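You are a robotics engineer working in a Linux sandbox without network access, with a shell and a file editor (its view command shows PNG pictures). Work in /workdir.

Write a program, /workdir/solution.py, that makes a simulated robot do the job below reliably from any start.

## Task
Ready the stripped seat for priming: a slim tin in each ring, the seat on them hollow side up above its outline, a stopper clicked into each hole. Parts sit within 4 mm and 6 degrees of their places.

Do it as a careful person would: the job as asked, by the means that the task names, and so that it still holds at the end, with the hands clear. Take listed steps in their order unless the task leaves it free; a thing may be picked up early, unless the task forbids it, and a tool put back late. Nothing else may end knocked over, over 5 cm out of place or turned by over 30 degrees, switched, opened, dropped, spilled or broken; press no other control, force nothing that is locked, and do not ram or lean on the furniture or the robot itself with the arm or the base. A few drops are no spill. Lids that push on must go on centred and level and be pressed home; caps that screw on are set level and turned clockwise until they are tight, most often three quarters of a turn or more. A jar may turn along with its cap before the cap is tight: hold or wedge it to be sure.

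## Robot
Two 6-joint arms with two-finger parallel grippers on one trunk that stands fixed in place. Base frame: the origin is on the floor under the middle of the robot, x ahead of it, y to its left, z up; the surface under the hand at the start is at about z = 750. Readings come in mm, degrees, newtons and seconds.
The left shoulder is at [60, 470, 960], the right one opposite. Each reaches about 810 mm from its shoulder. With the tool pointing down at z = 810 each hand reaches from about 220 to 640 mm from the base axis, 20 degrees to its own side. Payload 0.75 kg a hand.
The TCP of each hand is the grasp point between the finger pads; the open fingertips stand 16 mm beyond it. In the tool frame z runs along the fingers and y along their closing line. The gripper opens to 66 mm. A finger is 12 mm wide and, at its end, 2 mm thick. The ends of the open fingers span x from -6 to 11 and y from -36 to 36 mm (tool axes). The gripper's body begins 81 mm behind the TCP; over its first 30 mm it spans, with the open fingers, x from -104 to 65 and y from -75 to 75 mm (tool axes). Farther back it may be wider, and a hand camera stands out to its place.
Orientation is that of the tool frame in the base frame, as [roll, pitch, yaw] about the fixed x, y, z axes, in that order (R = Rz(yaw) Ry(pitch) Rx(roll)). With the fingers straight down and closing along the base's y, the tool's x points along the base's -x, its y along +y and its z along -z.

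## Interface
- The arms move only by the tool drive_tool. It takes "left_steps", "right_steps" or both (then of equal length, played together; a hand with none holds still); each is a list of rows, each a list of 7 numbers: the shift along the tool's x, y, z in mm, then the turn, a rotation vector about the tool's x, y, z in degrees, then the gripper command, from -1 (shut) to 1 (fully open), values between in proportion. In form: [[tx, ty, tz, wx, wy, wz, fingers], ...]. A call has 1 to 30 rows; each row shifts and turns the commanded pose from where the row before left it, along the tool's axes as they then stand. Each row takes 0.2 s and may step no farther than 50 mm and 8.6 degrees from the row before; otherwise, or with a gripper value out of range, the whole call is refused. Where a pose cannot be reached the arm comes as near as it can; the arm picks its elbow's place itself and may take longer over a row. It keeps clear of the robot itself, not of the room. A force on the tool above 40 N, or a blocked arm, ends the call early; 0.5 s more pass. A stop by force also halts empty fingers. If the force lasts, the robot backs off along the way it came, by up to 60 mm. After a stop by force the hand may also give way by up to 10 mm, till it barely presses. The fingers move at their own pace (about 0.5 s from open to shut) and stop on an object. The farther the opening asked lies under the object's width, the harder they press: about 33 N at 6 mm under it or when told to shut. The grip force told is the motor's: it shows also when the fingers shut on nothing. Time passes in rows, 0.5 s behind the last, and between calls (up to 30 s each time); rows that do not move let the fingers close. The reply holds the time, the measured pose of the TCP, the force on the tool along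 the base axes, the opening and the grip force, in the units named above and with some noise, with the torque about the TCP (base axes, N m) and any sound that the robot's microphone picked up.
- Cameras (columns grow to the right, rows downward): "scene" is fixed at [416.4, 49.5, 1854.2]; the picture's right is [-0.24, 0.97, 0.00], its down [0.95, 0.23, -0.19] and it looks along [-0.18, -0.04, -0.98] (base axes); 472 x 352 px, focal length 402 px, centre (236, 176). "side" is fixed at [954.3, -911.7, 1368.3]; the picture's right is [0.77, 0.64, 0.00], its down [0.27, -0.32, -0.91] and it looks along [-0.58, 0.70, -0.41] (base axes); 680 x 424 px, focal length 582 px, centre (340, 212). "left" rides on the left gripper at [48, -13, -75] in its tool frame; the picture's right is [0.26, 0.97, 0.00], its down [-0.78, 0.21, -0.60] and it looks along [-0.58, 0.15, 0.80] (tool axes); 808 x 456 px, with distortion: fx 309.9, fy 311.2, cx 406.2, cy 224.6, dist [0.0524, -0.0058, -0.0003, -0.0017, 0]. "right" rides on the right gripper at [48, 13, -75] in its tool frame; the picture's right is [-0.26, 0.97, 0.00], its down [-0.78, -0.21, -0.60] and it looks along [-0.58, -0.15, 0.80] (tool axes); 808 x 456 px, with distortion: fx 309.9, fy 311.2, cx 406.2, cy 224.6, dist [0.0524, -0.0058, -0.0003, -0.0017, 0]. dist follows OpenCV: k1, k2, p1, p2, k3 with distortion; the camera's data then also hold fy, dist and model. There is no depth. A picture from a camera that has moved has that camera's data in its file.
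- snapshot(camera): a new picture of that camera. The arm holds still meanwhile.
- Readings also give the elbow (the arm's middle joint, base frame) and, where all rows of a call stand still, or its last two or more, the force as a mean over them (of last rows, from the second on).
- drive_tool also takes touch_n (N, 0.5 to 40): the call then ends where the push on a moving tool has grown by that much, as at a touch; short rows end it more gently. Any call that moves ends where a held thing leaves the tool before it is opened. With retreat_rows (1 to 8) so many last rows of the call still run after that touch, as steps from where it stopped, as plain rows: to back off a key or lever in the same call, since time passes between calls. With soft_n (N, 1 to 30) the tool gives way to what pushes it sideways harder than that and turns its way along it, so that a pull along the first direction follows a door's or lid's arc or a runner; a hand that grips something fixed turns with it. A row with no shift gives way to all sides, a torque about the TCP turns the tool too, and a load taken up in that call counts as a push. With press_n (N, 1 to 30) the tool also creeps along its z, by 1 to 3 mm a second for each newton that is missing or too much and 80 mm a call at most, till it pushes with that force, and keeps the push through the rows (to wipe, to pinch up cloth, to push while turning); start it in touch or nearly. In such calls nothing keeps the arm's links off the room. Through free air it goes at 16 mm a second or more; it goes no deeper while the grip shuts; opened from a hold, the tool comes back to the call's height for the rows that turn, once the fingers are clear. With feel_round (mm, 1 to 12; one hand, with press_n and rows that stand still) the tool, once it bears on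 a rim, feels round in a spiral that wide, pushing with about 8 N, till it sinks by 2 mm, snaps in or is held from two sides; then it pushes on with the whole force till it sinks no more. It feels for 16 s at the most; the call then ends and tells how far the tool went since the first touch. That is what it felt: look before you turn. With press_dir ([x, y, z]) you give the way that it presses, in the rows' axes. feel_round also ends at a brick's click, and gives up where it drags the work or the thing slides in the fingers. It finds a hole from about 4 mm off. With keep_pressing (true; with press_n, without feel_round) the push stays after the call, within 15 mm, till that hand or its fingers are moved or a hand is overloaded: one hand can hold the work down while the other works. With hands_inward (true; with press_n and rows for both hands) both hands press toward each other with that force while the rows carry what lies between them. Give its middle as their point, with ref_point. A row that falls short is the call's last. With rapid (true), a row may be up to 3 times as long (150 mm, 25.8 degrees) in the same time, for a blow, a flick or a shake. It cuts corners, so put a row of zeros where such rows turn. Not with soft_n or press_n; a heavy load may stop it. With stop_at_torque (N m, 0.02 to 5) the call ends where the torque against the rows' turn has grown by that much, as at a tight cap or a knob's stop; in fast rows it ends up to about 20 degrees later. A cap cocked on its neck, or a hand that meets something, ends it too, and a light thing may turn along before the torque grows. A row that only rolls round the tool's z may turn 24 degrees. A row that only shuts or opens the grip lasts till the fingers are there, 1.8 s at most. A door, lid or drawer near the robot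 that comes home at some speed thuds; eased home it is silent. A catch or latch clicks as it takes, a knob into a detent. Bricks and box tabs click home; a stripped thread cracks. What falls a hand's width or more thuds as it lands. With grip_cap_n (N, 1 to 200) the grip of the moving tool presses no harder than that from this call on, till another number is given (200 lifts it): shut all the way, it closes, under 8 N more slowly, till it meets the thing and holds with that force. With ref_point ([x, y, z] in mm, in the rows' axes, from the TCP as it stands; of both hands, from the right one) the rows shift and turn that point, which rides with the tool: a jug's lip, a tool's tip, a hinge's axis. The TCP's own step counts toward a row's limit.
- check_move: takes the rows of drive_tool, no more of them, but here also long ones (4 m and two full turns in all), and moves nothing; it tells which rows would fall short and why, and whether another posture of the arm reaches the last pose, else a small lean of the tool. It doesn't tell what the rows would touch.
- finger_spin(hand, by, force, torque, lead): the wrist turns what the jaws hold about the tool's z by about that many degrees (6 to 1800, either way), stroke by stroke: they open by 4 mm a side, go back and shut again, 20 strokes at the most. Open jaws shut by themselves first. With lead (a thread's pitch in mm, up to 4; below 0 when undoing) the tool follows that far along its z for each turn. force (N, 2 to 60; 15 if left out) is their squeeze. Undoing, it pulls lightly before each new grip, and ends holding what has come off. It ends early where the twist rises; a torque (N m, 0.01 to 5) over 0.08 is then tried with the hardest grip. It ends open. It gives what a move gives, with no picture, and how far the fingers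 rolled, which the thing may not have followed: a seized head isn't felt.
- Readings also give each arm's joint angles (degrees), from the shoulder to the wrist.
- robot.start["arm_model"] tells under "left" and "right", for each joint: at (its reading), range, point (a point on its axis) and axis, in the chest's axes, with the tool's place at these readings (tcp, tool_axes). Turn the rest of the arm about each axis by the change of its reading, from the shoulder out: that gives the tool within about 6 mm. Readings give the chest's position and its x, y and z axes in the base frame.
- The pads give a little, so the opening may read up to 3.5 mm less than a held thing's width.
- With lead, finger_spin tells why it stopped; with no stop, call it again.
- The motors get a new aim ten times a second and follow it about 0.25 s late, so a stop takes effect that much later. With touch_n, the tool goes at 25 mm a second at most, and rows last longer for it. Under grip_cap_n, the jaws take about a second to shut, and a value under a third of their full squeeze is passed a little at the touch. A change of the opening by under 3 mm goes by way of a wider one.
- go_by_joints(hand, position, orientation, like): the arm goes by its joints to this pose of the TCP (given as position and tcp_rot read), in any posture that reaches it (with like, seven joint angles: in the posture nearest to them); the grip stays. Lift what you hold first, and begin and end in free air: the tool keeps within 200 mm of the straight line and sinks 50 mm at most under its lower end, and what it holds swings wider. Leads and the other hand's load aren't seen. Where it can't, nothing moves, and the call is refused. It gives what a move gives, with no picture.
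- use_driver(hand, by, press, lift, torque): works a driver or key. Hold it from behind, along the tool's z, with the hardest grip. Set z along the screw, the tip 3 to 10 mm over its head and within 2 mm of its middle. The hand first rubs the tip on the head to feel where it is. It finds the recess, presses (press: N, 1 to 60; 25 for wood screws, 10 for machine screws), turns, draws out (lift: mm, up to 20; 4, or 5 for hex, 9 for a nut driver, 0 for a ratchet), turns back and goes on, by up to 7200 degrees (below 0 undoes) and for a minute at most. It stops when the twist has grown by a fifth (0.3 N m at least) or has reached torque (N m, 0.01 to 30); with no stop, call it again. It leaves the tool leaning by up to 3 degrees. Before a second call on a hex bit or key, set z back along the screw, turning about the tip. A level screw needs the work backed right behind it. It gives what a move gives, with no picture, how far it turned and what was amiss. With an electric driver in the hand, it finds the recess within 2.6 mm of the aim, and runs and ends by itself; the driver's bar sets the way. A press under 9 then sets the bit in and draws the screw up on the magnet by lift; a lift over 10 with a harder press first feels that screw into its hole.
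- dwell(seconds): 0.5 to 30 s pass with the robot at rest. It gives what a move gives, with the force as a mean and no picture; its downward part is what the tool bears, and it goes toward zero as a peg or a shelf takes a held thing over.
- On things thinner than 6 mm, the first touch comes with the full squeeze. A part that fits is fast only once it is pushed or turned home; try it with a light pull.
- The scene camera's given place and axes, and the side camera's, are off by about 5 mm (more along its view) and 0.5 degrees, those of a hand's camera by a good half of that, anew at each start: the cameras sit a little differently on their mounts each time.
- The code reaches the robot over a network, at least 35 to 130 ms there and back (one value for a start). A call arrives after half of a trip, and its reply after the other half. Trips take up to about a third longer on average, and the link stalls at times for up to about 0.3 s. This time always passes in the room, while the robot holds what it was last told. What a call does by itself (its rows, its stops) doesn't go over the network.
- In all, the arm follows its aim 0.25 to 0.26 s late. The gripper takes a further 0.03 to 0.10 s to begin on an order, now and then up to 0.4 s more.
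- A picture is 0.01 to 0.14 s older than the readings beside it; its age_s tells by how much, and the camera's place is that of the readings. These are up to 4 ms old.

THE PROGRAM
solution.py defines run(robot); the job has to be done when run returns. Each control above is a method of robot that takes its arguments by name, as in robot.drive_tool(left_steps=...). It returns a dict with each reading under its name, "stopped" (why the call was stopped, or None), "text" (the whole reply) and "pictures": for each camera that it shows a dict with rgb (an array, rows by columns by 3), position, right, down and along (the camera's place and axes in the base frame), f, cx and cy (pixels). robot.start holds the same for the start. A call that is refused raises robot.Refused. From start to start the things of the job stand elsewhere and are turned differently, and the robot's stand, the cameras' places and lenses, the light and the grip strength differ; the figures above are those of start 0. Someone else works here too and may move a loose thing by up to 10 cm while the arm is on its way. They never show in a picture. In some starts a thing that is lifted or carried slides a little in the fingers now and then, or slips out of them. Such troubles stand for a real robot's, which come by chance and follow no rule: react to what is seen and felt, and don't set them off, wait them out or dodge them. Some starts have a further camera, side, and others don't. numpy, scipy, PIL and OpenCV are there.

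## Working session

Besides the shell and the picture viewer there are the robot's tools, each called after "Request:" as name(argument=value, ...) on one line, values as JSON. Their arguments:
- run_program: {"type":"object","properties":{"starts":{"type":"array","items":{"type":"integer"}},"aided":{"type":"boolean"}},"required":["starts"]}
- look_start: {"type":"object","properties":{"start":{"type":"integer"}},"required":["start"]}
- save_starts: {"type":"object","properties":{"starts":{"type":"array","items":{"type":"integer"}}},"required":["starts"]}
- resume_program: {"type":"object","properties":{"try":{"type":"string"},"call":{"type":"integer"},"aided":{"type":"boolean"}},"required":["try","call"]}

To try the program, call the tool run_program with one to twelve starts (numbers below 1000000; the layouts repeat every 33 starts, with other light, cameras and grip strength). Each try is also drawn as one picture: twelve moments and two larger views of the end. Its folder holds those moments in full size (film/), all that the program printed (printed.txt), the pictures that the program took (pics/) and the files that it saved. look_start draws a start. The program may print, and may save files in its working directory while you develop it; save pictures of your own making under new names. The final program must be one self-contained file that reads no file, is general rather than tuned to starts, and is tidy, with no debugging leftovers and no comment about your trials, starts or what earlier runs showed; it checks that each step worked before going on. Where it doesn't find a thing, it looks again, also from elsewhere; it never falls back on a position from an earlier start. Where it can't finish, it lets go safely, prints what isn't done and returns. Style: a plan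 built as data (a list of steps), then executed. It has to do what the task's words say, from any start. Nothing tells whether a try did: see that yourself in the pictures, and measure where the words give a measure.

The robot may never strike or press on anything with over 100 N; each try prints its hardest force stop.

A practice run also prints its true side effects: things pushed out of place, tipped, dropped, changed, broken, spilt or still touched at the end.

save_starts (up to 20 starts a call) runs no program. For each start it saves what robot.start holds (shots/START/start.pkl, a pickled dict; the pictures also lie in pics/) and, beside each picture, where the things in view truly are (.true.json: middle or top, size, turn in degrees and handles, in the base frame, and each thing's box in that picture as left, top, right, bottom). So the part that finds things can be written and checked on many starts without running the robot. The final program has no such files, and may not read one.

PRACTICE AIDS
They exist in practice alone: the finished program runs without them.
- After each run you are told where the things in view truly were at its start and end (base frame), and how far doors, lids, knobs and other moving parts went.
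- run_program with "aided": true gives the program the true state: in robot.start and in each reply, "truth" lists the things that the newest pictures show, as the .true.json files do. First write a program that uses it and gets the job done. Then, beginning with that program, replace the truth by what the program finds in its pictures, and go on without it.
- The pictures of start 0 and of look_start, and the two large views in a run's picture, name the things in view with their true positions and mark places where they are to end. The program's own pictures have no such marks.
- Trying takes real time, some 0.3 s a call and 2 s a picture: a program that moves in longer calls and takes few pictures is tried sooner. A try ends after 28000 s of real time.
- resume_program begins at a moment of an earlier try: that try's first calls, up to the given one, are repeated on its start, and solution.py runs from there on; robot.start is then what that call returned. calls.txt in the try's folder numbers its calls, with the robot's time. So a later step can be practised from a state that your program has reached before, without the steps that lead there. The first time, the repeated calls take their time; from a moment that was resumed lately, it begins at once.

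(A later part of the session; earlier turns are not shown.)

```bash
cd /workdir; cat src/g_plans.py
```

```text
# ---------------------------------------------------------------- choosing postures and ways

PAD = np.array([3.0, 0.0, 7.0])      # the middle of the fingertips' pads, in the tool's frame
TIPS = np.array([[8.2, 0.0, 15.5], [-1.0, 0.0, 15.5]])
SEAT_PLACE = pose(OUTLINE + TIN_HEIGHT * Z)
CARRY_HEIGHT = TIN_HEIGHT + 24
PINCH_OPENING = 22.0
SEAT_SHARE, HOLD_DOWN = 3.0, 10.0      # newtons that each hand bears of the seat, and that one presses it down with


def tight(clearance, least, ample):
    return np.inf if clearance < least else (max(ample - clearance, 0) / (ample - least)) ** 2


def awkward(arm, T, room, opening, skip=(), other=None):
    """The cost of having the tool at T: strain of the posture and nearness to things."""
    q = arm.joints(T)
    cost = arm.strain(q)
    if cost < np.inf:
        cost += tight(room.clearance(moved(T, finger_balls(opening)), skip, floor=False), 1.5, 9)
    if cost < np.inf:
        links = arm_balls(arm, q, T)
        cost += tight(room.clearance(links), 5, 22) + (0 if other is None else tight(apart(links, other), 18, 50))
    return cost


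def total(costs):
    """Sums lazily, giving up at the first cost that is infinite."""
    whole = 0.0
    for cost in costs:
        whole += cost
        if whole == np.inf:
            break
    return whole


def cheapest(options, more):
    """The best of the options (cost, item) when more(item) is added to each cost."""
    best = np.inf, None
    for cost, item in sorted(options, key=lambda option: option[0]):
        if cost < best[0]:
            best = min(best, (cost + more(item), item), key=lambda option: option[0])
    return best


def backed(T, distance):
    return T @ pose([0, 0, -distance])


def ways_out(arm, q):
    """Postures that a way to or from q may lead through: higher, backed off, or drawn toward the shoulder."""
    T = arm.place(q)
    home = -about(Z, arm.heading(T[:3, 3])) @ X
    found = [(0, q)]
    for up, back, inward in ((45, 0, 0), (20, 70, 0), (100, 0, 0), (50, 130, 0), (60, 0, 120), (170, 0, 0), (140, 0, 200), (240, 0, 0)):
        options = [(0.1 * k, arm.joints(shifted(backed(T, back), up * Z + (inward + d) * home)))
                   for k, d in enumerate((0, 25, 50, 90, 140, -40, -90))]
        cost, via = cheapest(options, arm.strain)
        if cost < np.inf:
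            found.append((up + back + inward / 2, via))
    return found


def route(arm, goal, room, other):
    """A path of joint readings to the goal that keeps the arm and its load clear of things and of the other arm."""
    def clearance(q):
        some = bulk(arm, q)
        return min(room.clearance(some), apart(some, other) - 12)

    def free(path, margin, growth):
        """Near the way's ends less than the margin will do."""
        return all(q is not None and clearance(q) > min(margin, *(c - 3 + growth * norm(arm.place(q)[:3, 3] - p) for p, c in ends))
                   for q in path)

    def straight(a, b, stride):
        return [] if a is b else [arm.joints(T) for T in between(arm.place(a), arm.place(b), stride)]

    start = arm.q
    ends = [(arm.place(q)[:3, 3], clearance(q)) for q in (start, goal)]
    if free(arm.sweep(start, goal, 15, 4), 30, 0.25):
        return arm.sweep(start, goal)
    for margin in (30, 16, 6):
        firsts, lasts = ([way for way in ways_out(arm, q) if free(straight(q, way[1], 12), margin, 0)] for q in (start, goal))
        for (_, a), (_, b) in sorted(itertools.product(firsts, lasts), key=lambda pair: pair[0][0] + pair[1][0]):
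            if free(arm.sweep(a, b, 15, 4), margin, margin / 120):
                return straight(start, a, 20) + arm.sweep(a, b) + straight(b, goal, 20)
    return None


def sideways(arm, T):
    """A small cost for a hand that is not turned the way its arm reaches."""
    ahead = about(Z, arm.heading(T[:3, 3])) @ X
    return angle(cross(T[:3, 1], Z), ahead) / 150


def plan_view(arm, points, distance, room, lean=0, yaw=0):
    """The cost and a pose for a free view of the points, leaning and turned from the arm's way about as asked."""
    target, options = (points.min(0) + points.max(0)) / 2, []
    for more_yaw, its_lean in itertools.product(range(-90, 91, 15), (-12, 0, 12, 24, 36, 48)):
        R = tool_down(arm.heading(target) + more_yaw, its_lean)
        T = pose(target - R @ (distance * unit([-0.22, 0, 1]) + arm.mount[:3, 3]), R)
        missed = 1 - arm.lens.shows(apply(inv(T @ arm.mount), points)).mean()
        options.append((arm.strain(arm.joints(T)) + abs(more_yaw - yaw) / 120 + abs(its_lean - lean) / 30 + 8 * missed, T))

    def hindrance(T):
        sight = np.linspace(target, apply(T, arm.mount[:3, 3]), 16)
        hiding = sum(t.distance(sight).min() < 12 and t.distance(sight[:1])[0] > 12 for t in room.things if t.kind == "tin")
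        hiding += sum(t.distance(sight).min() < 12 and target[2] < t.foot[2] - 60 for t in room.things if t.kind == "seat")
        return awkward(arm, T, room, 66) + tight(room.clearance(moved(T, finger_balls(66))), 12, 30) + 4 * hiding

    return cheapest(options, hindrance)


# -- tins and stoppers

APPROACH = {"tin": 75.0, "stopper": 45.0}
LEANS = [way * lean for lean in (12, 24, 34, 41, 46, 50, 62, 76, 90, 104, 118, 130) for way in (1, -1)] + [0]


def opening_for(thing):
    return 66.0 if thing.kind == "tin" else 28.0


def upright_at(foot):
    return [pose(foot, about(Z, spin)) for spin in range(0, 360, 15)]


def as_it_is_at(thing, spot):
    """The poses in which a thing, tilted as it is, rests on the spot."""
    middle = spot + (thing.middle[2] - thing.hull()[:, 2].min()) * Z
    return [pose(middle, about(Z, spin)) @ pose(-thing.middle) @ thing.T for spin in range(0, 360, 30)]


def centred(thing, T):
    """The pose in the tool's frame that a tin or stopper near the pose T takes when the fingers shut on it."""
    axis = T[:3, 2]
    middle = apply(T, thing.height / 2 * Z) * [1, 0, 1]
    return pose(middle, turn(cross(axis, unit(axis * [1, 0, 1]))) @ T[:3, :3]) @ pose(-thing.height / 2 * Z)


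def grasps(thing, lean):
    """Tool poses that hold a tin or stopper across its axis, with the fingers leaning so far from that axis."""
    up, floor = thing.T[2, :3], thing.hull()[:, 2].min()
    tips = np.vstack([TIPS + side * (opening_for(thing) / 2 + 2) * Y for side in (1, -1)])
    level = np.degrees(np.arctan2(up[1], up[0]))
    for spin in range(0, 360, 15) if thing.tilt < 45 else level + np.array([0, 11, -11, 180, 191, 169]):
        R = tool_down(spin, lean)
        height = 64.0 if thing.kind == "tin" else 8.5 - ((TIPS - PAD) @ R.T)[:, 2].min()
        G = thing.T @ pose(height * Z - R @ PAD, R)
        if G[2, 2] < -0.58:
            yield shifted(G, max(floor + 1.5 - apply(G, tips)[:, 2].min(), 0) * Z)


def station_cost(arm, T, thing, room, other=None):
    """The cost of taking up or setting down a thing with the tool at T; the room is without that thing."""
    opening, lifted = opening_for(thing), shifted(T, 40 * Z)
    return total(awkward(arm, P, room, opening, other=other) / 2 for P in (T, backed(T, APPROACH[thing.kind]), lifted))


def posture_costs(arm, poses):
    return [(arm.strain(arm.joints(T)) + sideways(arm, T) + 4 * abs(T[2, 1]), T) for T in poses]


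def plan_setting(arm, held, goals, room):
    """The cost and the tool's pose for setting down the held thing in one of the goal poses."""
    def rest(T):
        hull = apply(T, held.hull())
        nearest = min([t.distance(hull).min() for t in room.things if t.kind != "seat"], default=np.inf)
        return station_cost(arm, T, held, room) + tight(nearest, 4, 25)

    return cheapest(posture_costs(arm, [T for T in (goal @ inv(held.T) for goal in goals) if T[2, 2] < -0.55]), rest)


def setting(goals):
    """The use of a thing that is to be set down in one of the goal poses."""
    return lambda arm, held, room: plan_setting(arm, held, goals, room)[0]


def plan_taking(arms, things, room, use):
    """The cost, and the arm, thing and tool pose, for taking up one of the things; use(arm, held, room) is the cost after that."""
    options = []
    for arm, thing, lean in ((arm, thing, lean) for arm in arms for thing in things for lean in LEANS):
        rest = room.but([thing])
        cost, G = cheapest(posture_costs(arm, grasps(thing, lean)), lambda T: station_cost(arm, T, thing, rest))
        options.append((cost + abs(lean) / 80 + 0.4 * (lean < 0), (arm, thing, G)))
    return cheapest(options, lambda way: use(way[0], way[1].at(inv(way[2]) @ way[1].T), room.but([way[1]])))


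def free_spots(room, thing, near, apart_from_seat):
    """A few flat places with room for the thing, as close to the point near as may be."""
    others, spots = room.but([thing]).things, []
    for spot in (np.array([x, y, 0.0]) for x in range(-90, 91, 15) for y in range(-500, 0, 15)):
        heights = {room.ground(spot + (thing.radius + 14) * way) for way in (X, -X, Y, -Y)}
        if len(heights) == 1 and max(heights) <= 0 and saddle_distance(spot[None] - OUTLINE)[0] > apart_from_seat:
            spot[2] = max(heights)
            gaps = [t.distance(spot[None] + 10 * Z)[0] - 25 * (t.kind == "tin") for t in others]
            gaps += [norm(spot - ring) - RING_RADIUS + 10 for ring in RINGS]
            spots.append((3 * tight(min(gaps) - thing.radius, 22, 50) + norm(spot - near) / 100, spot))
    chosen = []
    for cost, spot in sorted(spots, key=lambda option: option[0]):
        if cost < np.inf and all(norm(spot - other) > 50 for other in chosen):
            chosen.append(spot)
    return chosen[:3]


def presses(arm, hole, room):
    """Poses of the shut fingertips on the seat's floor that keep it from tipping under a push at the hole."""
    options = []
    x = -15 * np.sign(hole[0]) * (abs(hole[0]) > 30)
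    for y, lean, yaw in ((y, lean, yaw) for y in (-150, -110, -70, -30) for lean in (0, 16, 30, 42, 50) for yaw in range(-60, 61, 20)):
        point = np.array([x, y, TIN_HEIGHT + SEAT_FLOOR])
        R = tool_down(arm.heading(point) + yaw, lean)
        T = pose(point - min(TIPS @ R.T, key=lambda tip: tip[2]), R)
        cost = total(awkward(arm, P, room, 0) / 2 for P in (shifted(T, 8 * Z), hover(T)))
        if cost < np.inf:
            room_taken = np.vstack([bulk(arm, arm.joints(P), 0) for P in (T, hover(T))])
            options.append((cost + lean / 80 + abs(yaw) / 150, (T, room_taken)))
    return options


def plan_insertion(arm, held, hole, room, holders):
    """The cost and the tool's poses for pushing the held stopper into the hole, and for the other hand on the seat."""
    def holder_for(T):
        ends = np.vstack([arm_balls(arm, arm.joints(P), P) for P in (T, shifted(T, 40 * Z), backed(T, APPROACH["stopper"]))])
        return cheapest(holders, lambda holder: tight(apart(ends, holder[1]), 16, 50))

    def rest(T):
        cost = station_cost(arm, T, held, room)
        return cost if cost == np.inf else cost + holder_for(T)[0]

    cost, T = cheapest(posture_costs(arm, [goal @ inv(held.T) for goal in upright_at(hole - STEM * Z)]), rest)
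    end_on = held.T[0, 2] > 0.1      # the camera would see the stopper from its top, and not the hole under it
    return (cost + 0.8 * end_on, T, holder_for(T)[1][0]) if cost < np.inf else (cost, None, None)


# -- the seat

def hover(T, height=25.0, back=35.0):
    return shifted(T, height * Z) @ pose([0, 0, -back])


def pinches(count=48):
    """Ways to pinch the seat's rim: the place on the rim, the lean, and the tool's pose in the seat's frame."""
    for point, tangent, _ in zip(*saddle(-SEAT_WALL / 2, 0, count)):
        for way, lean in ((w, lean) for w in (tangent, -tangent) for lean in (0, 18, 32, 42, 50)):
            R = tool_down(np.degrees(np.arctan2(way[1], way[0])), lean)
            p = point - R @ PAD
            p[2] = SEAT_FLOOR + 1.2 - (TIPS @ R.T)[:, 2].min()
            yield point, lean, pose(p, R)


def seat_at(x, y, yaw):
    """The seat's pose on the board with its weight at x, y."""
    return pose([x, y, 0], about(Z, yaw)) @ pose(-SEAT_WEIGHT_AT)


def yaw_of(T):
    return float(np.degrees(np.arctan2(T[1, 0], T[0, 0])))


def levelled(T):
    """The seat's pose lying flat on the board or on the tins, whichever is nearer."""
    return pose([*T[:2, 3], TIN_HEIGHT * (T[2, 3] > TIN_HEIGHT / 2)], about(Z, yaw_of(T)))


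def cleared(x, y, yaw, room, seat):
    """The seat's pose near x, y, pushed toward the robot and toward the rear until it touches nothing."""
    x = min(x, x + 117 - seat.at(seat_at(x, y, yaw)).hull()[:, 0].max())
    things = [t.hull() for t in room.things if t is not seat and t.kind == "tin"]
    while things and saddle_distance(apply(inv(seat_at(x, y, yaw)), np.vstack(things))).min() < 14:
        y += 3
    return seat_at(x, y, yaw)


def pinch_costs(arm, room, seat, S, lift, some):
    """Those of the pinches (cost, place, pose) that serve with the seat at S and lifted from there, with their costs."""
    low, high = (room.but([seat], [seat.at(T)]) for T in (S, shifted(S, lift * Z)))
    kept = []
    for cost, point, G in some:
        checks = [(shifted(S @ G, lift * Z), high), (S @ G, low), (hover(S @ G), low)]
        cost += total(awkward(arm, T, r, PINCH_OPENING, r.things[-1:]) for T, r in checks)
        if cost < np.inf:
            kept.append((cost, point, G))
    return kept


def pair_up(arms, options, stops):
    """The cost and the best two pinches that have the seat's weight between them and keep the hands apart."""
    pairs = []
    for (cost_a, a, A), (cost_b, b, B) in ((a, b) for a in options[0] for b in options[1]):
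        off = norm(cross(unit(b - a), SEAT_WEIGHT_AT - a))
        if off < 22 and norm(b - a) > 160:
            pairs.append((cost_a + cost_b + (off / 10) ** 2, (A, B)))

    def crowding(pair):
        ends = [[S @ G for G in pair] for S in stops]
        ends += [[hover(T) for T in end] for end in ends]
        return total(tight(apart(*(arm_balls(arm, arm.joints(T), T) for arm, T in zip(arms, end))), 25, 70) for end in ends)

    return cheapest(sorted(pairs, key=lambda pair: pair[0])[:150], crowding)


def plan_carry(arms, room, seat, starts):
    """For each pose that the seat may start from, the cost of carrying it onto the tins, and the pinches."""
    every = [(lean / 60, point, G) for point, lean, G in pinches()]
    at_place = [pinch_costs(arm, room, seat, SEAT_PLACE, CARRY_HEIGHT - TIN_HEIGHT, every) for arm in arms]
    plans = []
    for S in starts:
        options = [pinch_costs(arm, room, seat, S, CARRY_HEIGHT - S[2, 3], some) for arm, some in zip(arms, at_place)]
        plans.append(pair_up(arms, options, [S, SEAT_PLACE]))
    return plans


def plan_pick_up_place(arms, room, seat):
    """Where on the board the seat should lie for both hands to take it up."""
    starts = [shifted(cleared(x, 90, yaw, room, seat), more * Y)
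              for x, yaw in ((-15, -10), (-45, -25), (-25, -45), (-50, -45), (-50, -65), (-50, -85)) for more in (0, 30)]
    costs = [cost + abs(yaw_of(S)) / 60 for S, (cost, _) in zip(starts, plan_carry(arms, room, seat, starts))]
    if min(costs) == np.inf:
        raise Trouble("the hands cannot both reach the seat")
    return starts[int(np.argmin(costs))], min(costs)


def plan_drag(arms, room, seat, goal):
    """A hand, a pinch and the seat's poses for sliding it as far toward the goal as one pinch allows."""
    start, end = apply(seat.T, SEAT_WEIGHT_AT), apply(goal, SEAT_WEIGHT_AT)
    short = (yaw_of(goal) - yaw_of(seat.T) + 180) % 360 - 180
    best = np.inf, None
    for turning in (short, short - 360 * np.sign(short)) if abs(short) > 130 else (short,):
        count = int(max(2, norm(end - start) / 25, abs(turning) / 10))
        way = [seat.T] + [cleared(*(start + (end - start) * t ** (1 + abs(turning) / 120))[:2], yaw_of(seat.T) + turning * t, room, seat)
                          for t in np.linspace(0, 1, count + 1)[1:-1]] + [goal]
        rooms = [room.but([seat], [seat.at(S)]) for S in way]
        for arm, (point, lean, G) in ((arm, pinch) for arm in arms for pinch in pinches(24)):
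            costs = [awkward(arm, hover(seat.T @ G), room, PINCH_OPENING)]
            for S, r in zip(way, rooms):
                if costs[-1] < np.inf:
                    costs.append(awkward(arm, S @ G, r, PINCH_OPENING, r.things[-1:]))
            costs = [cost for cost in costs if cost < np.inf]
            done = len(costs) - 2
            if done > 0:
                cost = (max(costs) + norm(point - SEAT_WEIGHT_AT) / 60 + lean / 40 + abs(turning) / 100
                        + (done < count) * (5 + 5 * (1 - done / count)))
                best = min(best, (cost, (arm, G, way[1:done + 1])), key=lambda option: option[0])
    if best[1] is None:
        raise Trouble("no hand can slide the seat")
    return best[1]
```

```bash
cd /workdir; cat src/d_arm.py; cat src/dev.py
```

```text
# ---------------------------------------------------------------- the arms

def angle_about(axis, u, v):
    u, v = u - axis * (axis @ u), v - axis * (axis @ v)
    return np.arctan2(axis @ cross(u, v), u @ v)


class Chain:
    """An arm's kinematics as its motors tell them, in the robot's base frame. Angles are radians."""

    def __init__(self, model, chest):
        live = [j for j, (low, high) in enumerate(model["range"]) if high > low]
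        self.live = live
        self.at = np.radians(model["at"])[live]
        self.low, self.high = np.radians(model["range"])[live].T
        self.axes = unit(np.array(model["axis"])[live] @ chest[:3, :3].T)
        self.points = apply(chest, np.array(model["point"])[live])
        u, _, vt = np.linalg.svd(np.array(model["tool_axes"]).T)
        self.tool = chest @ pose(model["tcp"], u @ vt)

    def forward(self, q):
        """The tool's pose, and each joint's axis and point."""
        T, axes, points = np.eye(4), [], []
        for axis, point, change in zip(self.axes, self.points, q - self.at):
            axes.append(T[:3, :3] @ axis)
            points.append(apply(T, point))
            R = turn(axis * change)
            T = T @ pose(point - R @ point, R)
        return T @ self.tool, np.array(axes), np.array(points)

    def inverse(self, T):
        """Joint angles with the elbow up and the wrist bent down; None if T is too far away."""
        a, p = self.axes, self.points
        wrist = apply(T @ inv(self.tool), p[4])
        d = np.zeros(6)
        d[0] = angle_about(a[0], p[4] - p[0], wrist - p[0])
        reach = turn(-a[0] * d[0]) @ (wrist - p[1])
        upper, fore = p[2] - p[1], p[4] - p[2]
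        cos = (reach @ reach - upper @ upper - fore @ fore) / (2 * norm(upper) * norm(fore))
        if abs(cos) > 1:
            return None
        d[2] = np.arccos(cos) - angle_about(a[2], upper, fore)
        d[1] = angle_about(a[1], upper + turn(a[2] * d[2]) @ fore, reach)
        rest = (turn(a[0] * d[0]) @ turn(a[1] * d[1]) @ turn(a[2] * d[2])).T @ T[:3, :3] @ self.tool[:3, :3].T
        bend = angle_about(a[4], a[3], a[5])
        wanted = np.radians(angle(a[3], rest @ a[5]))
        d[4] = min((wanted - bend, -wanted - bend), key=lambda change: -(self.at[4] + change))
        d[3] = angle_about(a[3], turn(a[4] * d[4]) @ a[5], rest @ a[5])
        d[5] = angle_about(a[5], a[4], (turn(a[3] * d[3]) @ turn(a[4] * d[4])).T @ rest @ a[4])
        return (self.at + d + np.pi) % (2 * np.pi) - np.pi


class Arm:
    """One arm with its camera. It learns from the board where its tool truly is, and moves in the board's frame."""

    SLACK = spread(0.7, 0.2)
    FRICTION = np.radians([0.17, 0.95, 0.35, 0.22, 0.3, 0.22])
    STILL = np.radians([0.025, 0.03, 0.04, 0.1, 0.08, 0.15])
    STIFFNESS = np.array([300.0, 310.0, 370.0, 100.0, 100.0, 100.0]) * 1000     # N mm for each radian
    SAG = np.array([0.0, 13.0, 8.0, 0.0, 3.0, 0.0])      # each joint gives as if under so many newtons at the tool

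    def __init__(self, body, name):
        self.body, self.name = body, name
        self.side = 1 if name == "left" else -1
        start = body.readings
        self.chain = Chain(start["arm_model"][name], pose(start["chest position"], np.array(start["chest axes"]).T))
        self.aim, self.grip = self.read, 1.0
        self.middle, self.friction, self.push = np.zeros(6), self.FRICTION.copy(), np.zeros(6)
        self.lens = Picture(start["pictures"][name])
        self.mount, self.mount_known = inv(self.read) @ self.lens.T, False
        self.lens.hidden = self.lens.silhouette(finger_bodies(66), 4, inv(self.mount))
        self.parked = self.chain.inverse(pose([310, 640 * self.side, 1050], tool_down(25 * self.side)))
        self.base = np.eye(4)
        self.errors = np.zeros(18)    # nudge of the base, offsets of the joints, nudge of the tool
        self.doubt = np.diag(np.r_[11, 11, 6, np.radians([0.3, 0.3, 0.8, 0.7, 0.7, 0.7, 3, 2, 3]),
                                   0.6, 0.4, 0.5, np.radians([0.15] * 3)] ** 2)
        self.local, self.local_at = np.zeros(6), np.eye(4)
        self.held = None     # the tin or stopper in the hand, in the tool's frame

    def reading(self, what):
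        return np.array(self.body.readings[f"{self.name}_{what}"], float)

    @property
    def read(self):
        turned = Rotation.from_euler("xyz", self.reading("tcp_rot"), degrees=True)
        return pose(self.reading("position"), turned.as_matrix())

    @property
    def opening(self):
        return float(self.reading("width"))

    @property
    def q(self):
        told, exact = np.radians(self.reading("joint angles"))[self.chain.live], self.chain.inverse(self.read)
        return told if exact is None or abs(exact - told).max() > 0.02 else exact

    def modelled(self, q, errors):
        T = self.chain.forward(q + errors[6:12])[0]
        return nudged(np.eye(4), errors[:6]) @ self.base @ T @ nudged(np.eye(4), errors[12:])

    def nearby(self, T):
        """The part of the last measured error that still holds at the pose T."""
        away = gap(T, self.local_at)
        return self.local * np.exp(-(norm(away[:3]) / 150) ** 2 - (norm(away[3:]) / 0.5) ** 2)

    def place(self, q):
        """Where the tool is in the board's frame when the joints read q."""
        T = self.modelled(q, self.errors)
        return nudged(T, self.nearby(T))

    @property
    def tool(self):
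        return self.place(self.q)

    def joints(self, T):
        """The joint readings that put the tool at T, or None if it is too far away."""
        if norm(apply(T, [0, 0, -200]) - apply(self.base, self.chain.points[1])) > 640:
            return None
        T = nudged(T, -self.nearby(T)) @ inv(nudged(np.eye(4), self.errors[12:]))
        q = self.chain.inverse(inv(nudged(np.eye(4), self.errors[:6]) @ self.base) @ T)
        return None if q is None else q - self.errors[6:12]

    def strain(self, q):
        """How awkward a posture is: 0 for an easy one, infinite for one that must not be used."""
        if q is None:
            return np.inf
        low, easy_low = np.array([[-120, -85, 23, -125, 14, -165], [-100, -70, 48, -80, 32, -130]])
        high, easy_high = np.array([[120, 65, 165, 125, 118, 165], [100, 54, 150, 80, 105, 130]])
        q = np.degrees(q)
        over = np.maximum((easy_low - q) / (easy_low - low), (q - easy_high) / (high - easy_high))
        return np.inf if over.max() > 1 else float((np.maximum(over, 0) ** 2).sum())

    def heading(self, point):
        way = np.asarray(point) - apply(self.base, self.chain.points[1])
        return float(np.degrees(np.arctan2(way[1], way[0])))

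    # -- seeing

    def snap(self):
        picture = self.body.snap(self.name)
        picture.T = self.tool @ self.mount
        picture.hidden = picture.silhouette(finger_bodies(self.opening), 4, inv(self.mount))
        return picture

    def find_mount(self, picture):
        """Finds how the camera sits on the hand, from a picture of the open fingers."""
        edges = finger_edges(self.opening)
        fit = Fit([(picture, lambda eye: edges, lambda x: inv(nudged(self.mount, x)), 0 * picture.hidden)],
                  spread([2.5, 2.5, 3.5], 0.25), 0.7)
        if fit.share[0] > 0.7:
            self.mount, self.mount_known = nudged(self.mount, fit.x), True

    def allow_for_shift(self, mm):
        """The board lies loose, and may have been pushed so far."""
        self.doubt[:6, :6] += spread([mm, mm, 0], [0, 0, mm / 8])

    def locate(self, picture, covers=(), seat=None, unsure=None):
        """Places a new picture by the board in it, and learns the arm's errors from that.

        A seat, whose pose has the covariance unsure, is fitted along. Returns the fit, or None if it failed.
        """
        q = self.q
        self.allow_for_shift(0.3)
        guess = self.modelled(q, self.errors)
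        steps = 0.01 * np.sqrt(np.diag(self.doubt))
        slope = np.column_stack([gap(self.modelled(q, self.errors + d), guess) / h for d, h in zip(np.diag(steps), steps)])
        prior = slope @ self.doubt @ slope.T + self.SLACK
        hidden = picture.hidden | picture.silhouette(covers, 6)

        def seen(x):
            return inv(nudged(guess, x) @ self.mount)

        if seat is None:
            fit = Fit([(picture, lambda eye: BOARD, seen, hidden)], prior)
        else:
            fit = Fit([(picture, lambda eye: BOARD, seen, hidden | picture.silhouette([seat.hull()], 8)),
                       (picture, seat_edges, lambda x: seen(x) @ nudged(seat.T, x[6:]), hidden)], block_diag(prior, unsure))
        x, cov = fit.x[:6], fit.cov[:6, :6]
        if fit.found[-1] < 30 or fit.share[-1] < 0.4 or x @ np.linalg.solve(prior, x) > 60:
            return None
        gain = self.doubt @ slope.T @ np.linalg.inv(prior)
        self.errors = self.errors + gain @ x
        self.doubt = self.doubt - gain @ (prior - cov) @ gain.T
        self.local_at = nudged(guess, x)
        self.local = gap(self.local_at, self.modelled(q, self.errors))
        picture.T = self.tool @ self.mount
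        return fit

    # -- moving

    def rejoin(self):
        """Sets the commanded pose outright: from mere steps it is not known at the start or after a stop."""
        T = self.chain.forward(self.parked + self.bend(self.parked, np.zeros(3)))[0]
        self.body.call("go_by_joints", hand=self.name, position=T[:3, 3].tolist(), like=self.reading("joint angles").tolist(),
                       orientation=Rotation.from_matrix(T[:3, :3]).as_euler("xyz", degrees=True).tolist())
        self.aim, self.middle, self.push = T, np.zeros(6), self.bend(self.parked, np.zeros(3))

    def bend(self, q, force):
        """How far the soft joints must be aimed beyond q for the tool to stay there and push with this force."""
        T, axes, points = self.chain.forward(q)
        levers = np.cross(axes, T[:3, 3] - points)
        return (levers @ force + levers[:, 2] * self.SAG) / self.STIFFNESS

    def lead(self, most):
        """How far the joints are aimed ahead against their friction, up to so many times what that takes."""
        aimed = self.chain.inverse(self.aim)
        ahead = 0 if aimed is None else aimed - self.q - self.push - self.middle
        return self.middle + np.clip(ahead, -most * self.friction, most * self.friction)

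    def aims(self, path, force):
        """Commanded poses for a path of joint readings, each joint aimed ahead by what its friction takes."""
        q, way, aims, lead, before = self.q, np.zeros(6), [], self.lead(1.5), self.push
        for k, goal in enumerate(path):
            moves = abs(goal - q) > self.STILL
            way, q = np.where(moves, np.sign(goal - q), way), np.where(moves, goal, q)
            lead = np.where(way == 0, lead, self.middle + way * self.friction)
            self.push = before + (self.bend(q, force) - before) * (k + 1) / len(path)
            aims.append(self.chain.forward(q + lead + self.push)[0])
        return aims, q, way

    def rows(self, poses):
        steps = [inv(a) @ b for a, b in zip(poses, poses[1:])]
        return [np.r_[step[:3, 3], np.degrees(rotvec(step[:3, :3])), self.grip].tolist() for step in steps]

    def learn(self, goal, way):
        surprise = np.clip(goal - self.q, -0.015, 0.015) * abs(way)
        surprise[[3, 5]] *= min(1.0, 2 * np.sin(goal[4]) ** 2)
        friction = np.clip(self.friction + 0.15 * way * surprise, 0.5 * self.FRICTION, 1.8 * self.FRICTION)
        self.middle = np.clip(self.middle + 0.55 * surprise - way * (friction - self.friction), -0.04, 0.04)
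        self.friction = friction

    def sweep(self, q0, q1, stride=34.0, twist=7.0):
        """A path that takes the joints evenly from q0 to q1."""
        poses = [self.chain.forward(q0 + (q1 - q0) * t)[0] for t in np.linspace(0, 1, 7)]
        steps = [gap(b, a) for a, b in zip(poses, poses[1:])]
        count = int(np.ceil(6 * max(max(norm(d[:3]) / stride, np.degrees(norm(d[3:])) / twist) for d in steps) + 1e-6))
        return [q0 + (q1 - q0) * k / count for k in range(1, count + 1)]

    def path(self, poses):
        path = [self.joints(T) for T in poses]
        if any(q is None or q[2] < np.radians(17) for q in path):
            raise Trouble(f"the {self.name} arm does not reach that far")
        return path

    def line(self, *goals, stride=20.0, twist=6.0, **options):
        """Moves the tool straight through the goals."""
        poses = [self.tool]
        for goal in goals:
            poses += between(poses[-1], goal, stride, twist)
        return self.body.follow({self: self.path(poses[1:])}, **options)

    def miss(self, T, point=(0, 0, 0)):
        return norm(apply(self.tool, point) - apply(T, point))

    def settle(self, T, within, point=(0, 0, 0)):
        """Corrects the tool until a point that rides with it is where the pose T wants it."""
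        for _ in range(3):
            if self.miss(T, point) > within:
                self.body.follow({self: self.path([T])})
        return self.miss(T, point)

    def open_to(self, opening, **options):
        self.body.open_to([self], opening, **options)


class Body:
    """The link to the robot, with its newest readings."""

    def __init__(self, robot):
        self.robot, self.readings = robot, dict(robot.start)
        self.cameras = list(robot.start["pictures"])
        self.arms = self.moving = [Arm(self, "left"), Arm(self, "right")]
        self.sounds = []     # each snap or pop, with the places of the hands that moved

    def call(self, control, **arguments):
        try:
            reply = getattr(self.robot, control)(**arguments)
        except self.robot.Refused as refusal:
            raise Trouble(str(refusal)) from None
        self.readings.update(reply)
        for sound in re.findall("snap|pop", str(reply.get("heard"))):
            self.sounds.append((sound, [arm.tool[:3, 3] for arm in self.moving]))
        return reply

    def snap(self, camera):
        return Picture(self.call("snapshot", camera=camera)["pictures"][camera])

    def drive(self, aims, rest=0, **options):
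        """Leads each arm's commanded pose through its aims. Returns why the robot stopped early, or None."""
        self.moving, poses = list(aims), [[arm.aim for arm in aims]]
        for goals in zip(*aims.values()):
            count = max(len(between(start, goal, 48.0, 8.4)) for start, goal in zip(poses[-1], goals))
            poses += [[nudged(start, gap(goal, start) * k / count) for start, goal in zip(poses[-1], goals)]
                      for k in range(1, count + 1)]
        poses += poses[-1:] * rest
        for first in range(0, len(poses) - 1, 30):
            ways = dict(zip(aims, zip(*poses[first:first + 31])))
            reply = self.call("drive_tool", **{f"{arm.name}_steps": arm.rows(way) for arm, way in ways.items()}, **options)
            for arm, way in ways.items():
                arm.aim = arm.read if reply["stopped"] else way[-1]
            if reply["stopped"]:
                return reply["stopped"]
        return None

    def follow(self, paths, force=(0, 0, 0), free=True, **options):
        """Leads arms along paths of equal length. Moves in free air teach the joints' friction."""
        plans = {arm: arm.aims(path, np.asarray(force, float)) for arm, path in paths.items()}
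        stopped = self.drive({arm: plan[0] for arm, plan in plans.items()}, **options)
        if free and not stopped:
            for arm, plan in plans.items():
                arm.learn(*plan[1:])
        return stopped

    def relax(self, arms):
        """Aims the arms at where they are, so that they stop pressing."""
        aims = {}
        for arm in arms:
            lead, arm.push = arm.lead(0.6), arm.bend(arm.q, np.zeros(3))
            aims[arm] = [arm.chain.forward(arm.q + lead + arm.push)[0]]
        self.drive(aims)

    def open_to(self, arms, opening, **options):
        for arm in arms:
            arm.grip = float(np.clip(opening / 33 - 1, -1, 1))
        return self.drive({arm: [] for arm in arms}, 2, **options)

# ---- development only: logging
import pickle, time, sys, traceback
LOG=[];NOTES=[];RB=[]
np.set_printoptions(precision=1,suppress=True,linewidth=200)
def dg(d): return np.r_[d[:3],np.degrees(d[3:])]
def dev(*w):
    NOTES.append(f'[{RB[0].n if RB else 0}] '+' '.join(f'{x:.2f}' if isinstance(x,float) else str(x) for x in w))
class Logged:
    def __init__(s,robot):
        s.r=robot; s.start=robot.start; s.Refused=robot.Refused; s.last={k:v for k,v in robot.start.items() if k!='pictures'}; s.tag=''; s.n=0
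        LOG.append(('start',None,s.last,None)); s.truth=robot.start.get('truth');RB[:]=[s];s.job=None
    def __getattr__(s,name):
        def f(**kw):
            try:r=getattr(s.r,name)(**kw)
            except s.Refused as e:LOG.append(('refused',kw,{'text':str(e),'n':s.n},None));raise
            s.n+=1;fr=sys._getframe(1);st=[]
            while fr and fr.f_code.co_name!='run':st.append(fr.f_code.co_name);fr=fr.f_back
            tag='/'.join(x for x in st[::-1] if x not in('call','snap','drive','follow','<lambda>','wrapped','<genexpr>','line','run_','<module>'))
            if r.get('truth'): s.truth=r['truth']
            if name=='snapshot':
                c=dict(r['pictures'][kw['camera']]); c['rgb']=cv2.imencode('.png',c['rgb'])[1];k={}
                if s.job and s.job.room:
                    k={'things':[(t.kind,t.T.copy()) for t in s.job.room.things],'arms':[{q:copy.copy(v) for q,v in vars(a).items() if q not in('body','chain','held','lens')}|{'held':a.held and (a.held.kind,a.held.T.copy())} for a in s.job.arms],'scene':s.job.scene}
                LOG.append(('snap',kw['camera'],{**s.last,'truth':r.get('truth'),'tag':tag,'n':s.n,**k},c))
            else:
                s.last={k:v for k,v in r.items() if k!='pictures'}
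                LOG.append((name,kw,{**s.last,'tag':tag,'n':s.n},None))
                if r.get('stopped') or r.get('heard'):dev(tag,'STOP',r.get('stopped'),'HEARD',r.get('heard'))
            return r
        return f
def save():
    for k in range(0,len(LOG),100):pickle.dump(LOG[k:k+100],open(f'log{k//100:02d}.pkl','wb'))
    open('notes.txt','w').write('\n'.join(NOTES)+'\n')
def true_of(kind,p):
    T=RB[0].truth
    if not T:return ''
    b=np.array([t for t in LOG[0][2]['truth'] if t['name']=='spraying board'][0]['centre']);T=[t for t in T if t['name']=={'tin':'slim tin','stopper':'masking stopper','seat':'stripped seat'}[kind]]
    if not T:return 'unseen'
    t=min(T,key=lambda t:norm(np.array(t['centre'])-b-p));return f"err {p-np.array(t['centre'])+b} tilt {t['tilt']}"+(f" yaw {t['yaw']+90}" if kind=='seat' else '')
def show(t): return f"{t.kind} {t.middle} tilt {t.tilt:.0f} {'yaw %.1f'%yaw_of(t.T) if t.kind=='seat' else ''} | {true_of(t.kind,t.middle)}"
def after(cls,name,note):
    old=getattr(cls,name)
    def wrapped(*a,**k):
        r=old(*a,**k);dev(name,*note(r,*a));return r
    setattr(cls,name,wrapped)
after(Job,'inspect',lambda r,j,a,t:(a.name,show(t)))
after(Job,'look_at_seat',lambda r,j,a,*_:(a.name,show(j.seat),r.fit and (r.fit.found,(100*r.fit.share).round())))
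after(Job,'measure_seat',lambda r,j:(show(j.seat),))
after(Job,'check_hold',lambda r,j,a,p:(a.name,a.held.middle,'axis',a.held.T[:3,2]*100,'w',a.opening,a.held.share,show(a.held.at(a.tool@a.held.T))))
_run,_Job,_print=run,Job,print
def Job(robot):
    RB[0].job=_Job(robot);return RB[0].job
def print(*w):
    dev('PRINT',*w);_print(*w)
    if sys.exc_info()[0] not in(None,Trouble):dev(traceback.format_exc())
def stepped(st):
    def wrapped(job):
        dev('==',st.aim,'clock',float(job.body.readings['clock']),*[np.degrees(np.r_[a.middle,a.friction[1:3]]) for a in job.arms]);st.action(job)
        if st.action is find_the_parts:[dev('  ',show(t)) for t in job.room.things]
    return st._replace(action=wrapped)
PLAN[:]=[stepped(st) for st in PLAN]
def run(robot):
    try:_run(Logged(robot))
    except Exception:dev(traceback.format_exc());raise
    finally:save()
```

```bash
cd /workdir; cat src/e_room.py src/f_sight.py
```

```text
# ---------------------------------------------------------------- the room, for keeping clear of things

def balls(radius, xs, ys, zs):
    return np.array([[x, y, z, radius] for x in xs for y in ys for z in zs], float)


def moved(T, some):
    return np.column_stack([apply(T, some[:, :3]), some[:, 3]])


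def finger_balls(opening):
    rows = []
    for z in (14.5, 8, 1, -7, -16, -26, -37, -49, -62):
        low, high = np.interp(z, [-62, -37, 15.5], [-28, -20, -1]), np.interp(z, [-49, -26, 15.5], [28, 17, 8.2])
        thick = np.interp(z, [-49, -26, 15.5], [27, 20, 2])
        rows += [[x, side * (opening / 2 + y), z, 1.0] for side in (1, -1) for y in (1, thick - 1)
                 for x in np.linspace(low + 1, high - 1, 3)]
    return np.array(rows)


def hand_balls(side):
    """The rail, the camera, the housing opposite it, and the wrist."""
    return np.vstack([balls(15, (-14, 14), np.linspace(-62, 62, 7), [-93]),
                      balls(15, (30, 51), [-13 * side], [-84]),
                      balls(20, (-60, -87), (-9, 9), (-112, -135)),
                      balls(40, [0], [0], (-130, -165, -200))])


def box_distance(points, low, high):
    out = np.maximum(np.subtract(low, points), np.subtract(points, high))
    return np.linalg.norm(np.maximum(out, 0), axis=1) + np.minimum(out.max(1), 0)


def slab_distance(across, z, low, high):
    up = np.maximum(low - z, z - high)
    return np.hypot(np.maximum(across, 0), np.maximum(up, 0)) + np.minimum(np.maximum(across, up), 0)


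class Thing:
    """A tin, a stopper or the seat. T has its origin under the middle of the upright thing."""

    SIZES = {"tin": (TIN_RADIUS, TIN_HEIGHT), "stopper": (STOPPER_RADIUS, STOPPER_HEIGHT), "seat": (0.0, SEAT_HEIGHT)}

    def __init__(self, kind, T):
        self.kind, self.T, self.share = kind, T, 1.0
        self.radius, self.height = self.SIZES[kind]

    @property
    def foot(self):
        return self.T[:3, 3]

    @property
    def middle(self):
        return apply(self.T, [0, 0, self.height / 2])

    @property
    def tilt(self):
        return angle(self.T[:3, 2], Z)

    def at(self, T):
        return Thing(self.kind, T)

    def distance(self, points):
        p = apply(inv(self.T), points)
        if self.kind != "seat":
            return slab_distance(np.hypot(p[:, 0], p[:, 1]) - self.radius, p[:, 2], 0, self.height)
        out = saddle_distance(p)
        wall = slab_distance(abs(out + SEAT_WALL / 2) - SEAT_WALL / 2, p[:, 2], 0, self.height)
        return np.minimum(wall, slab_distance(out, p[:, 2], 0, SEAT_FLOOR))

    def hull(self):
        """Points whose convex hull is the thing."""
        if self.kind == "seat":
            return apply(self.T, np.vstack([saddle(0, z, 40)[0] for z in (0, self.height)]))
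        return apply(self.T, drum(self.radius, 0, self.height))

    def balls(self):
        if self.kind == "seat":
            return moved(self.T, np.column_stack([np.vstack([saddle(-8, 8, 50)[0], saddle(-35, 8, 20)[0]]), [8] * 70]))
        edge = self.radius / 3
        rings = [circle([0, 0, z], self.radius - edge, 8, "any").points for z in np.linspace(edge, self.height - edge, 4)]
        return moved(self.T, np.column_stack([np.vstack(rings), [edge] * 32]))


class Room:
    """What stands around: the board, the robot's own table, the tools behind the board, and loose things."""

    def __init__(self, base, things=()):
        self.base, self.things = base, list(things)
        self.boxes = [([-3000, -3000, -100], [3000, 3000, BENCH]),
                      ([*-BOARD_HALF, -100], [*BOARD_HALF, 0]),
                      ([*(RACK[1, :2] - RACK_HALF), -100], [*(RACK[1, :2] + RACK_HALF), RACK[1, 2]]),
                      ([128, -3000, -100], [3000, 3000, 42]),
                      ([235, -3000, -100], [3000, 3000, 260])]
        self.own = [([-400, -640, 780], [198, 640, 843]), ([-250, -60, 843], [-60, 60, 2000]),
                    ([-100, 385, 843], [145, 555, 940]), ([-100, -555, 843], [145, -385, 940])]

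    def but(self, without=(), extra=()):
        return Room(self.base, [t for t in self.things if t not in without] + list(extra))

    def levels(self):
        """The heights that things may rest at, from the top down."""
        return [t.foot[2] + SEAT_FLOOR for t in self.things if t.kind == "seat"] + [RACK[1, 2], 0.0, BENCH]

    def ground(self, point):
        """Height of the seat's floor, the rack, the board or the bench under a point."""
        for seat in (t for t in self.things if t.kind == "seat" and point[2] > t.foot[2]):
            if saddle_distance(apply(inv(seat.T), [point]))[0] < 0:
                return seat.foot[2] + SEAT_FLOOR
        if (abs(point[:2] - RACK[1, :2]) < RACK_HALF).all():
            return RACK[1, 2]
        return 0.0 if (abs(point[:2]) < BOARD_HALF + 1).all() else BENCH

    def clearance(self, some, skip=(), floor=True):
        """How near the balls come to anything; without floor, to anything but the bench or board that they are over."""
        if len(some) == 0:
            return np.inf
        points = some[:, :3]
        own = apply(inv(self.base), points)
        near = [box_distance(points, *box) for box in self.boxes[0 if floor else 1 if points[:, 2].min() < 1.5 else 2:]]
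        near += [box_distance(own, *box) for box in self.own]
        near += [t.distance(points) for t in self.things if t not in skip]
        near += [slab_distance(abs(np.hypot(*(points - ring)[:, :2].T) - RING_RADIUS) - 2, points[:, 2], -100, RING_HEIGHT)
                 for ring in RINGS]
        return float((np.min(near, 0) - some[:, 3]).min())


def arm_balls(arm, q, T=None):
    """Balls round an arm's hand, forearm and upper arm, without the fingers."""
    points = apply(arm.base, arm.chain.forward(q + arm.errors[6:12])[2])
    links = np.vstack([np.linspace(points[4], points[2], 7)[1:], np.linspace(points[2], points[1], 7)[1:3]])
    hand = moved(arm.place(q) if T is None else T, hand_balls(arm.side))
    return np.vstack([hand, np.column_stack([links, [42] * len(links)])])


def bulk(arm, q=None, opening=None):
    """Balls round a whole arm with its fingers and what they hold."""
    q = arm.q if q is None else q
    T = arm.place(q)
    fingers = finger_balls(max(arm.opening, 33 * (arm.grip + 1)) if opening is None else opening)
    return np.vstack([arm_balls(arm, q, T), moved(T, fingers)] + ([moved(T, arm.held.balls())] if arm.held else []))


def apart(a, b):
    return float((cdist(a[:, :3], b[:, :3]) - a[:, 3:] - b[:, 3]).min())


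# ---------------------------------------------------------------- finding things in pictures

EDGES = {"tin": tin_edges, "stopper": stopper_edges, "seat": seat_edges}
WORK_AREA = np.array([[-160.0, -700.0], [190.0, 560.0]])


def flat_matches(picture, edges, z, low, high, yaws, count=4, cell=3.0):
    """The poses, between the corners low and high at the height z, where a flat model best meets edges."""
    pad = int(np.linalg.norm(edges.points[:, :2], axis=1).max() / cell) + 2
    grid, uv, shown = picture.level_grid(np.subtract(low, pad * cell), np.add(high, pad * cell), z, cell)
    slopes = np.array([np.gradient(gain * cv2.GaussianBlur(picture.channel(name, uv), (0, 0), 0.7))
                       for name, gain in GAINS])
    merits = []
    for a in np.arange(12) * np.pi / 12:
        merit = np.minimum(np.linalg.norm(slopes[:, 0] * np.cos(a) + slopes[:, 1] * np.sin(a), axis=0) / 0.05, 1)
        merits.append((cv2.GaussianBlur(merit, (0, 0), 1) - cv2.GaussianBlur(merit, (0, 0), 6)) * shown)
    rows, columns = np.array(shown.shape) - 2 * pad
    found = []
    for R in (about(Z, yaw) for yaw in yaws):
        across, cells = edges.across @ R.T, np.rint(edges.points @ R.T / cell).astype(int) + pad
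        ways = np.rint(np.arctan2(across[:, 1], across[:, 0]) * 12 / np.pi).astype(int) % 12
        score = sum(merits[way][i:i + rows, j:j + columns] for way, (i, j, _) in zip(ways, cells))
        for _ in range(2):
            i, j = np.unravel_index(score.argmax(), score.shape)
            found.append((score[i, j], pose(grid[i + pad, j + pad], R)))
            score[max(i - 15, 0):i + 15, max(j - 15, 0):j + 15] = -np.inf
    return [T for _, T in sorted(found, key=lambda match: -match[0])[:count]]


def find_board(picture):
    """The board's pose in the base frame, from a fixed camera; None if it doesn't show."""
    best = 0, None
    for T in flat_matches(picture, BOARD, BENCH_IN_BASE - BENCH, (250, -250), (750, 400), range(-15, 16, 3), 6):
        fit = Fit([(picture, lambda eye: BOARD, lambda x: inv(picture.T) @ nudged(T, x), None)], spread([4, 4, 6], [0.4, 0.4, 1.5]))
        if fit.found[0] > max(best[0], 100) and fit.share[0] > 0.35:
            best = fit.found[0], nudged(T, fit.x)
    return best[1]


def fit_thing(picture, thing, prior, covers=()):
    """The thing moved to where the picture shows it; its share tells how many of its edges were met."""
    centre = thing.height / 2 * Z
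    start = thing.T @ pose(centre)
    fit = Fit([(picture, EDGES[thing.kind], lambda x: inv(picture.T) @ nudged(start, x) @ pose(-centre),
                picture.hidden | picture.silhouette(covers, 2))], prior)
    fitted = thing.at(nudged(start, fit.x) @ pose(-centre))
    fitted.share = fit.found[0] / (fit.found[0] / max(fit.share[0], 1e-6) + 6)
    return fitted


def fit_held(picture, mount, held, opening, down):
    """The held tin or stopper, in the tool's frame, moved to where the hand's camera shows it.

    It may have slid the way down or turned between the pads, but is taken to have stayed unless the picture says otherwise.
    """
    centre, doubt, best = pose(held.height / 2 * Z), 1.6 + held.height / 30, (-1, held)
    for slide, tilt in itertools.product((0, 0.13, 0.26, 0.39), (0, -14, 14, -28, 28)):
        start = nudged(held.T @ centre, np.r_[slide * held.height * down * [1, 0, 1], np.radians(tilt) * Y])

        def model(eye):
            edges = EDGES[held.kind](eye)
            return edges[~behind_a_finger(apply(start @ inv(centre), edges.points), mount[:3, 3], opening)]

        fit = Fit([(picture, model, lambda x: inv(mount) @ nudged(start, x) @ inv(centre), 0 * picture.hidden)],
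                  spread([doubt, 0.4, doubt], [1, 5, 1]))
        thing = held.at(nudged(start, fit.x) @ inv(centre))
        thing.share = fit.share[0] * (fit.found[0] > 20)
        change = norm(thing.middle - held.middle) / held.height + angle(thing.T[:3, 2], held.T[:3, 2]) / 100
        best = max(best, (fit.found[0] * fit.share[0] * np.exp(-0.7 * change), thing), key=lambda option: option[0])
        if best[1].share > 0.68:
            break
    return best[1]


def find_seat(picture, z, low, high, covers=()):
    """The seat, hollow side up with its underside at the height z; None if it doesn't show."""
    rim = Edges(*saddle(-2, 0, 120), "any")
    seats = [fit_thing(picture, Thing("seat", shifted(T, -12 * Z)), spread([4, 4, 2], [1, 1, 3]), covers)
             for T in flat_matches(picture, rim, z + 12, low, high, range(0, 360, 4))]
    seat = max(seats, key=lambda seat: seat.share)
    return seat if seat.share > 0.4 else None


def colour_spots(picture, kind, z, low, high):
    """Places at the height z where the colour of a tin's label or of a stopper stands out."""
    channel, cell, width, least = {"tin": ("green", 4.0, 130, 0.035), "stopper": ("orange", 1.5, 26, 0.12)}[kind]
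    grid, uv, shown = picture.level_grid(low, high, z, cell)
    if not shown.any():
        return []
    colour = picture.channel(channel, uv)
    colour[~shown] = np.median(colour[shown])
    colour = cv2.GaussianBlur(colour, (0, 0), 2.0)
    disc = cv2.getStructuringElement(cv2.MORPH_ELLIPSE, (int(width / cell) | 1,) * 2)
    excess = colour - np.maximum(cv2.morphologyEx(colour, cv2.MORPH_OPEN, disc), np.median(colour[shown]))
    spots = []
    while excess.max() > least and len(spots) < 8:
        peak = np.unravel_index(excess.argmax(), excess.shape)
        near = np.linalg.norm(grid - grid[peak], axis=2) < 0.45 * width + 8
        spots.append(np.average(grid[near], axis=0, weights=np.maximum(excess[near] - excess[peak] / 2, 0)))
        excess[near] = 0
    return spots


def identify(picture, kind, spot, room, covers):
    """The tin or stopper that shows in the direction of spot, standing or lying, as it fits best."""
    radius, height = Thing.SIZES[kind]
    sight = unit(spot - picture.T[:3, 3])
    depth = 1.0 + norm(spot - picture.T[:3, 3]) / 150

    def resting(rise):
        """The thing's middle if that is so high above the ground."""
        for level in room.levels():
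            middle = spot + sight * (level + rise - spot[2]) / sight[2] + (kind == "tin") * 12 * unit(sight * [1, 1, 0])
            if room.ground(middle) >= level - 1:
                break
        return middle

    wide = radius / 3 + 1
    standing = Thing(kind, pose(resting(height / 2) - height / 2 * Z))
    tilt = 5.0 if kind == "tin" else 1.5
    best = fit_thing(picture, standing, spread([wide, wide, depth], [tilt, tilt, 0.1]), covers)
    best.share += 0.05
    for heading in range(0, 360, 45) if best.share < 0.85 else ():
        lying = Thing(kind, along(resting(radius), about(Z, heading) @ X) @ pose(-height / 2 * Z))
        best = max(best, fit_thing(picture, lying, spread([wide, wide, depth], [3, 3, 14]), covers), key=lambda t: t.share)
    return best


def find_things(picture, kind, room, low=WORK_AREA[0], high=WORK_AREA[1], level=0.0):
    """The tins or stoppers that a picture shows between the corners low and high, the clearest first."""
    found = []
    for spot in colour_spots(picture, kind, level + Thing.SIZES[kind][1] / 2.5, low, high):
        thing = identify(picture, kind, spot, room, [])
        found.append(thing)
    kept = []
    for thing in sorted(found, key=lambda thing: -thing.share):
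        if thing.share > 0.4 and all(norm(thing.middle - other.middle) > 1.6 * thing.radius for other in kept):
            kept.append(thing)
    return kept


def agreed(seen):
    """One thing for each place where several pictures show one, those with the most support first."""
    groups = []
    for thing in sorted(seen, key=lambda thing: -thing.share):
        group = next((g for g in groups if norm(thing.middle - g[0].middle) < 12 + 1.2 * thing.radius), None)
        if group:
            group.append(thing)
        else:
            groups.append([thing])
    support = [sum(thing.share ** 2 for thing in group) for group in groups]
    return [groups[k][0] for k in np.argsort(support)[::-1] if support[k] > 0.45]
```

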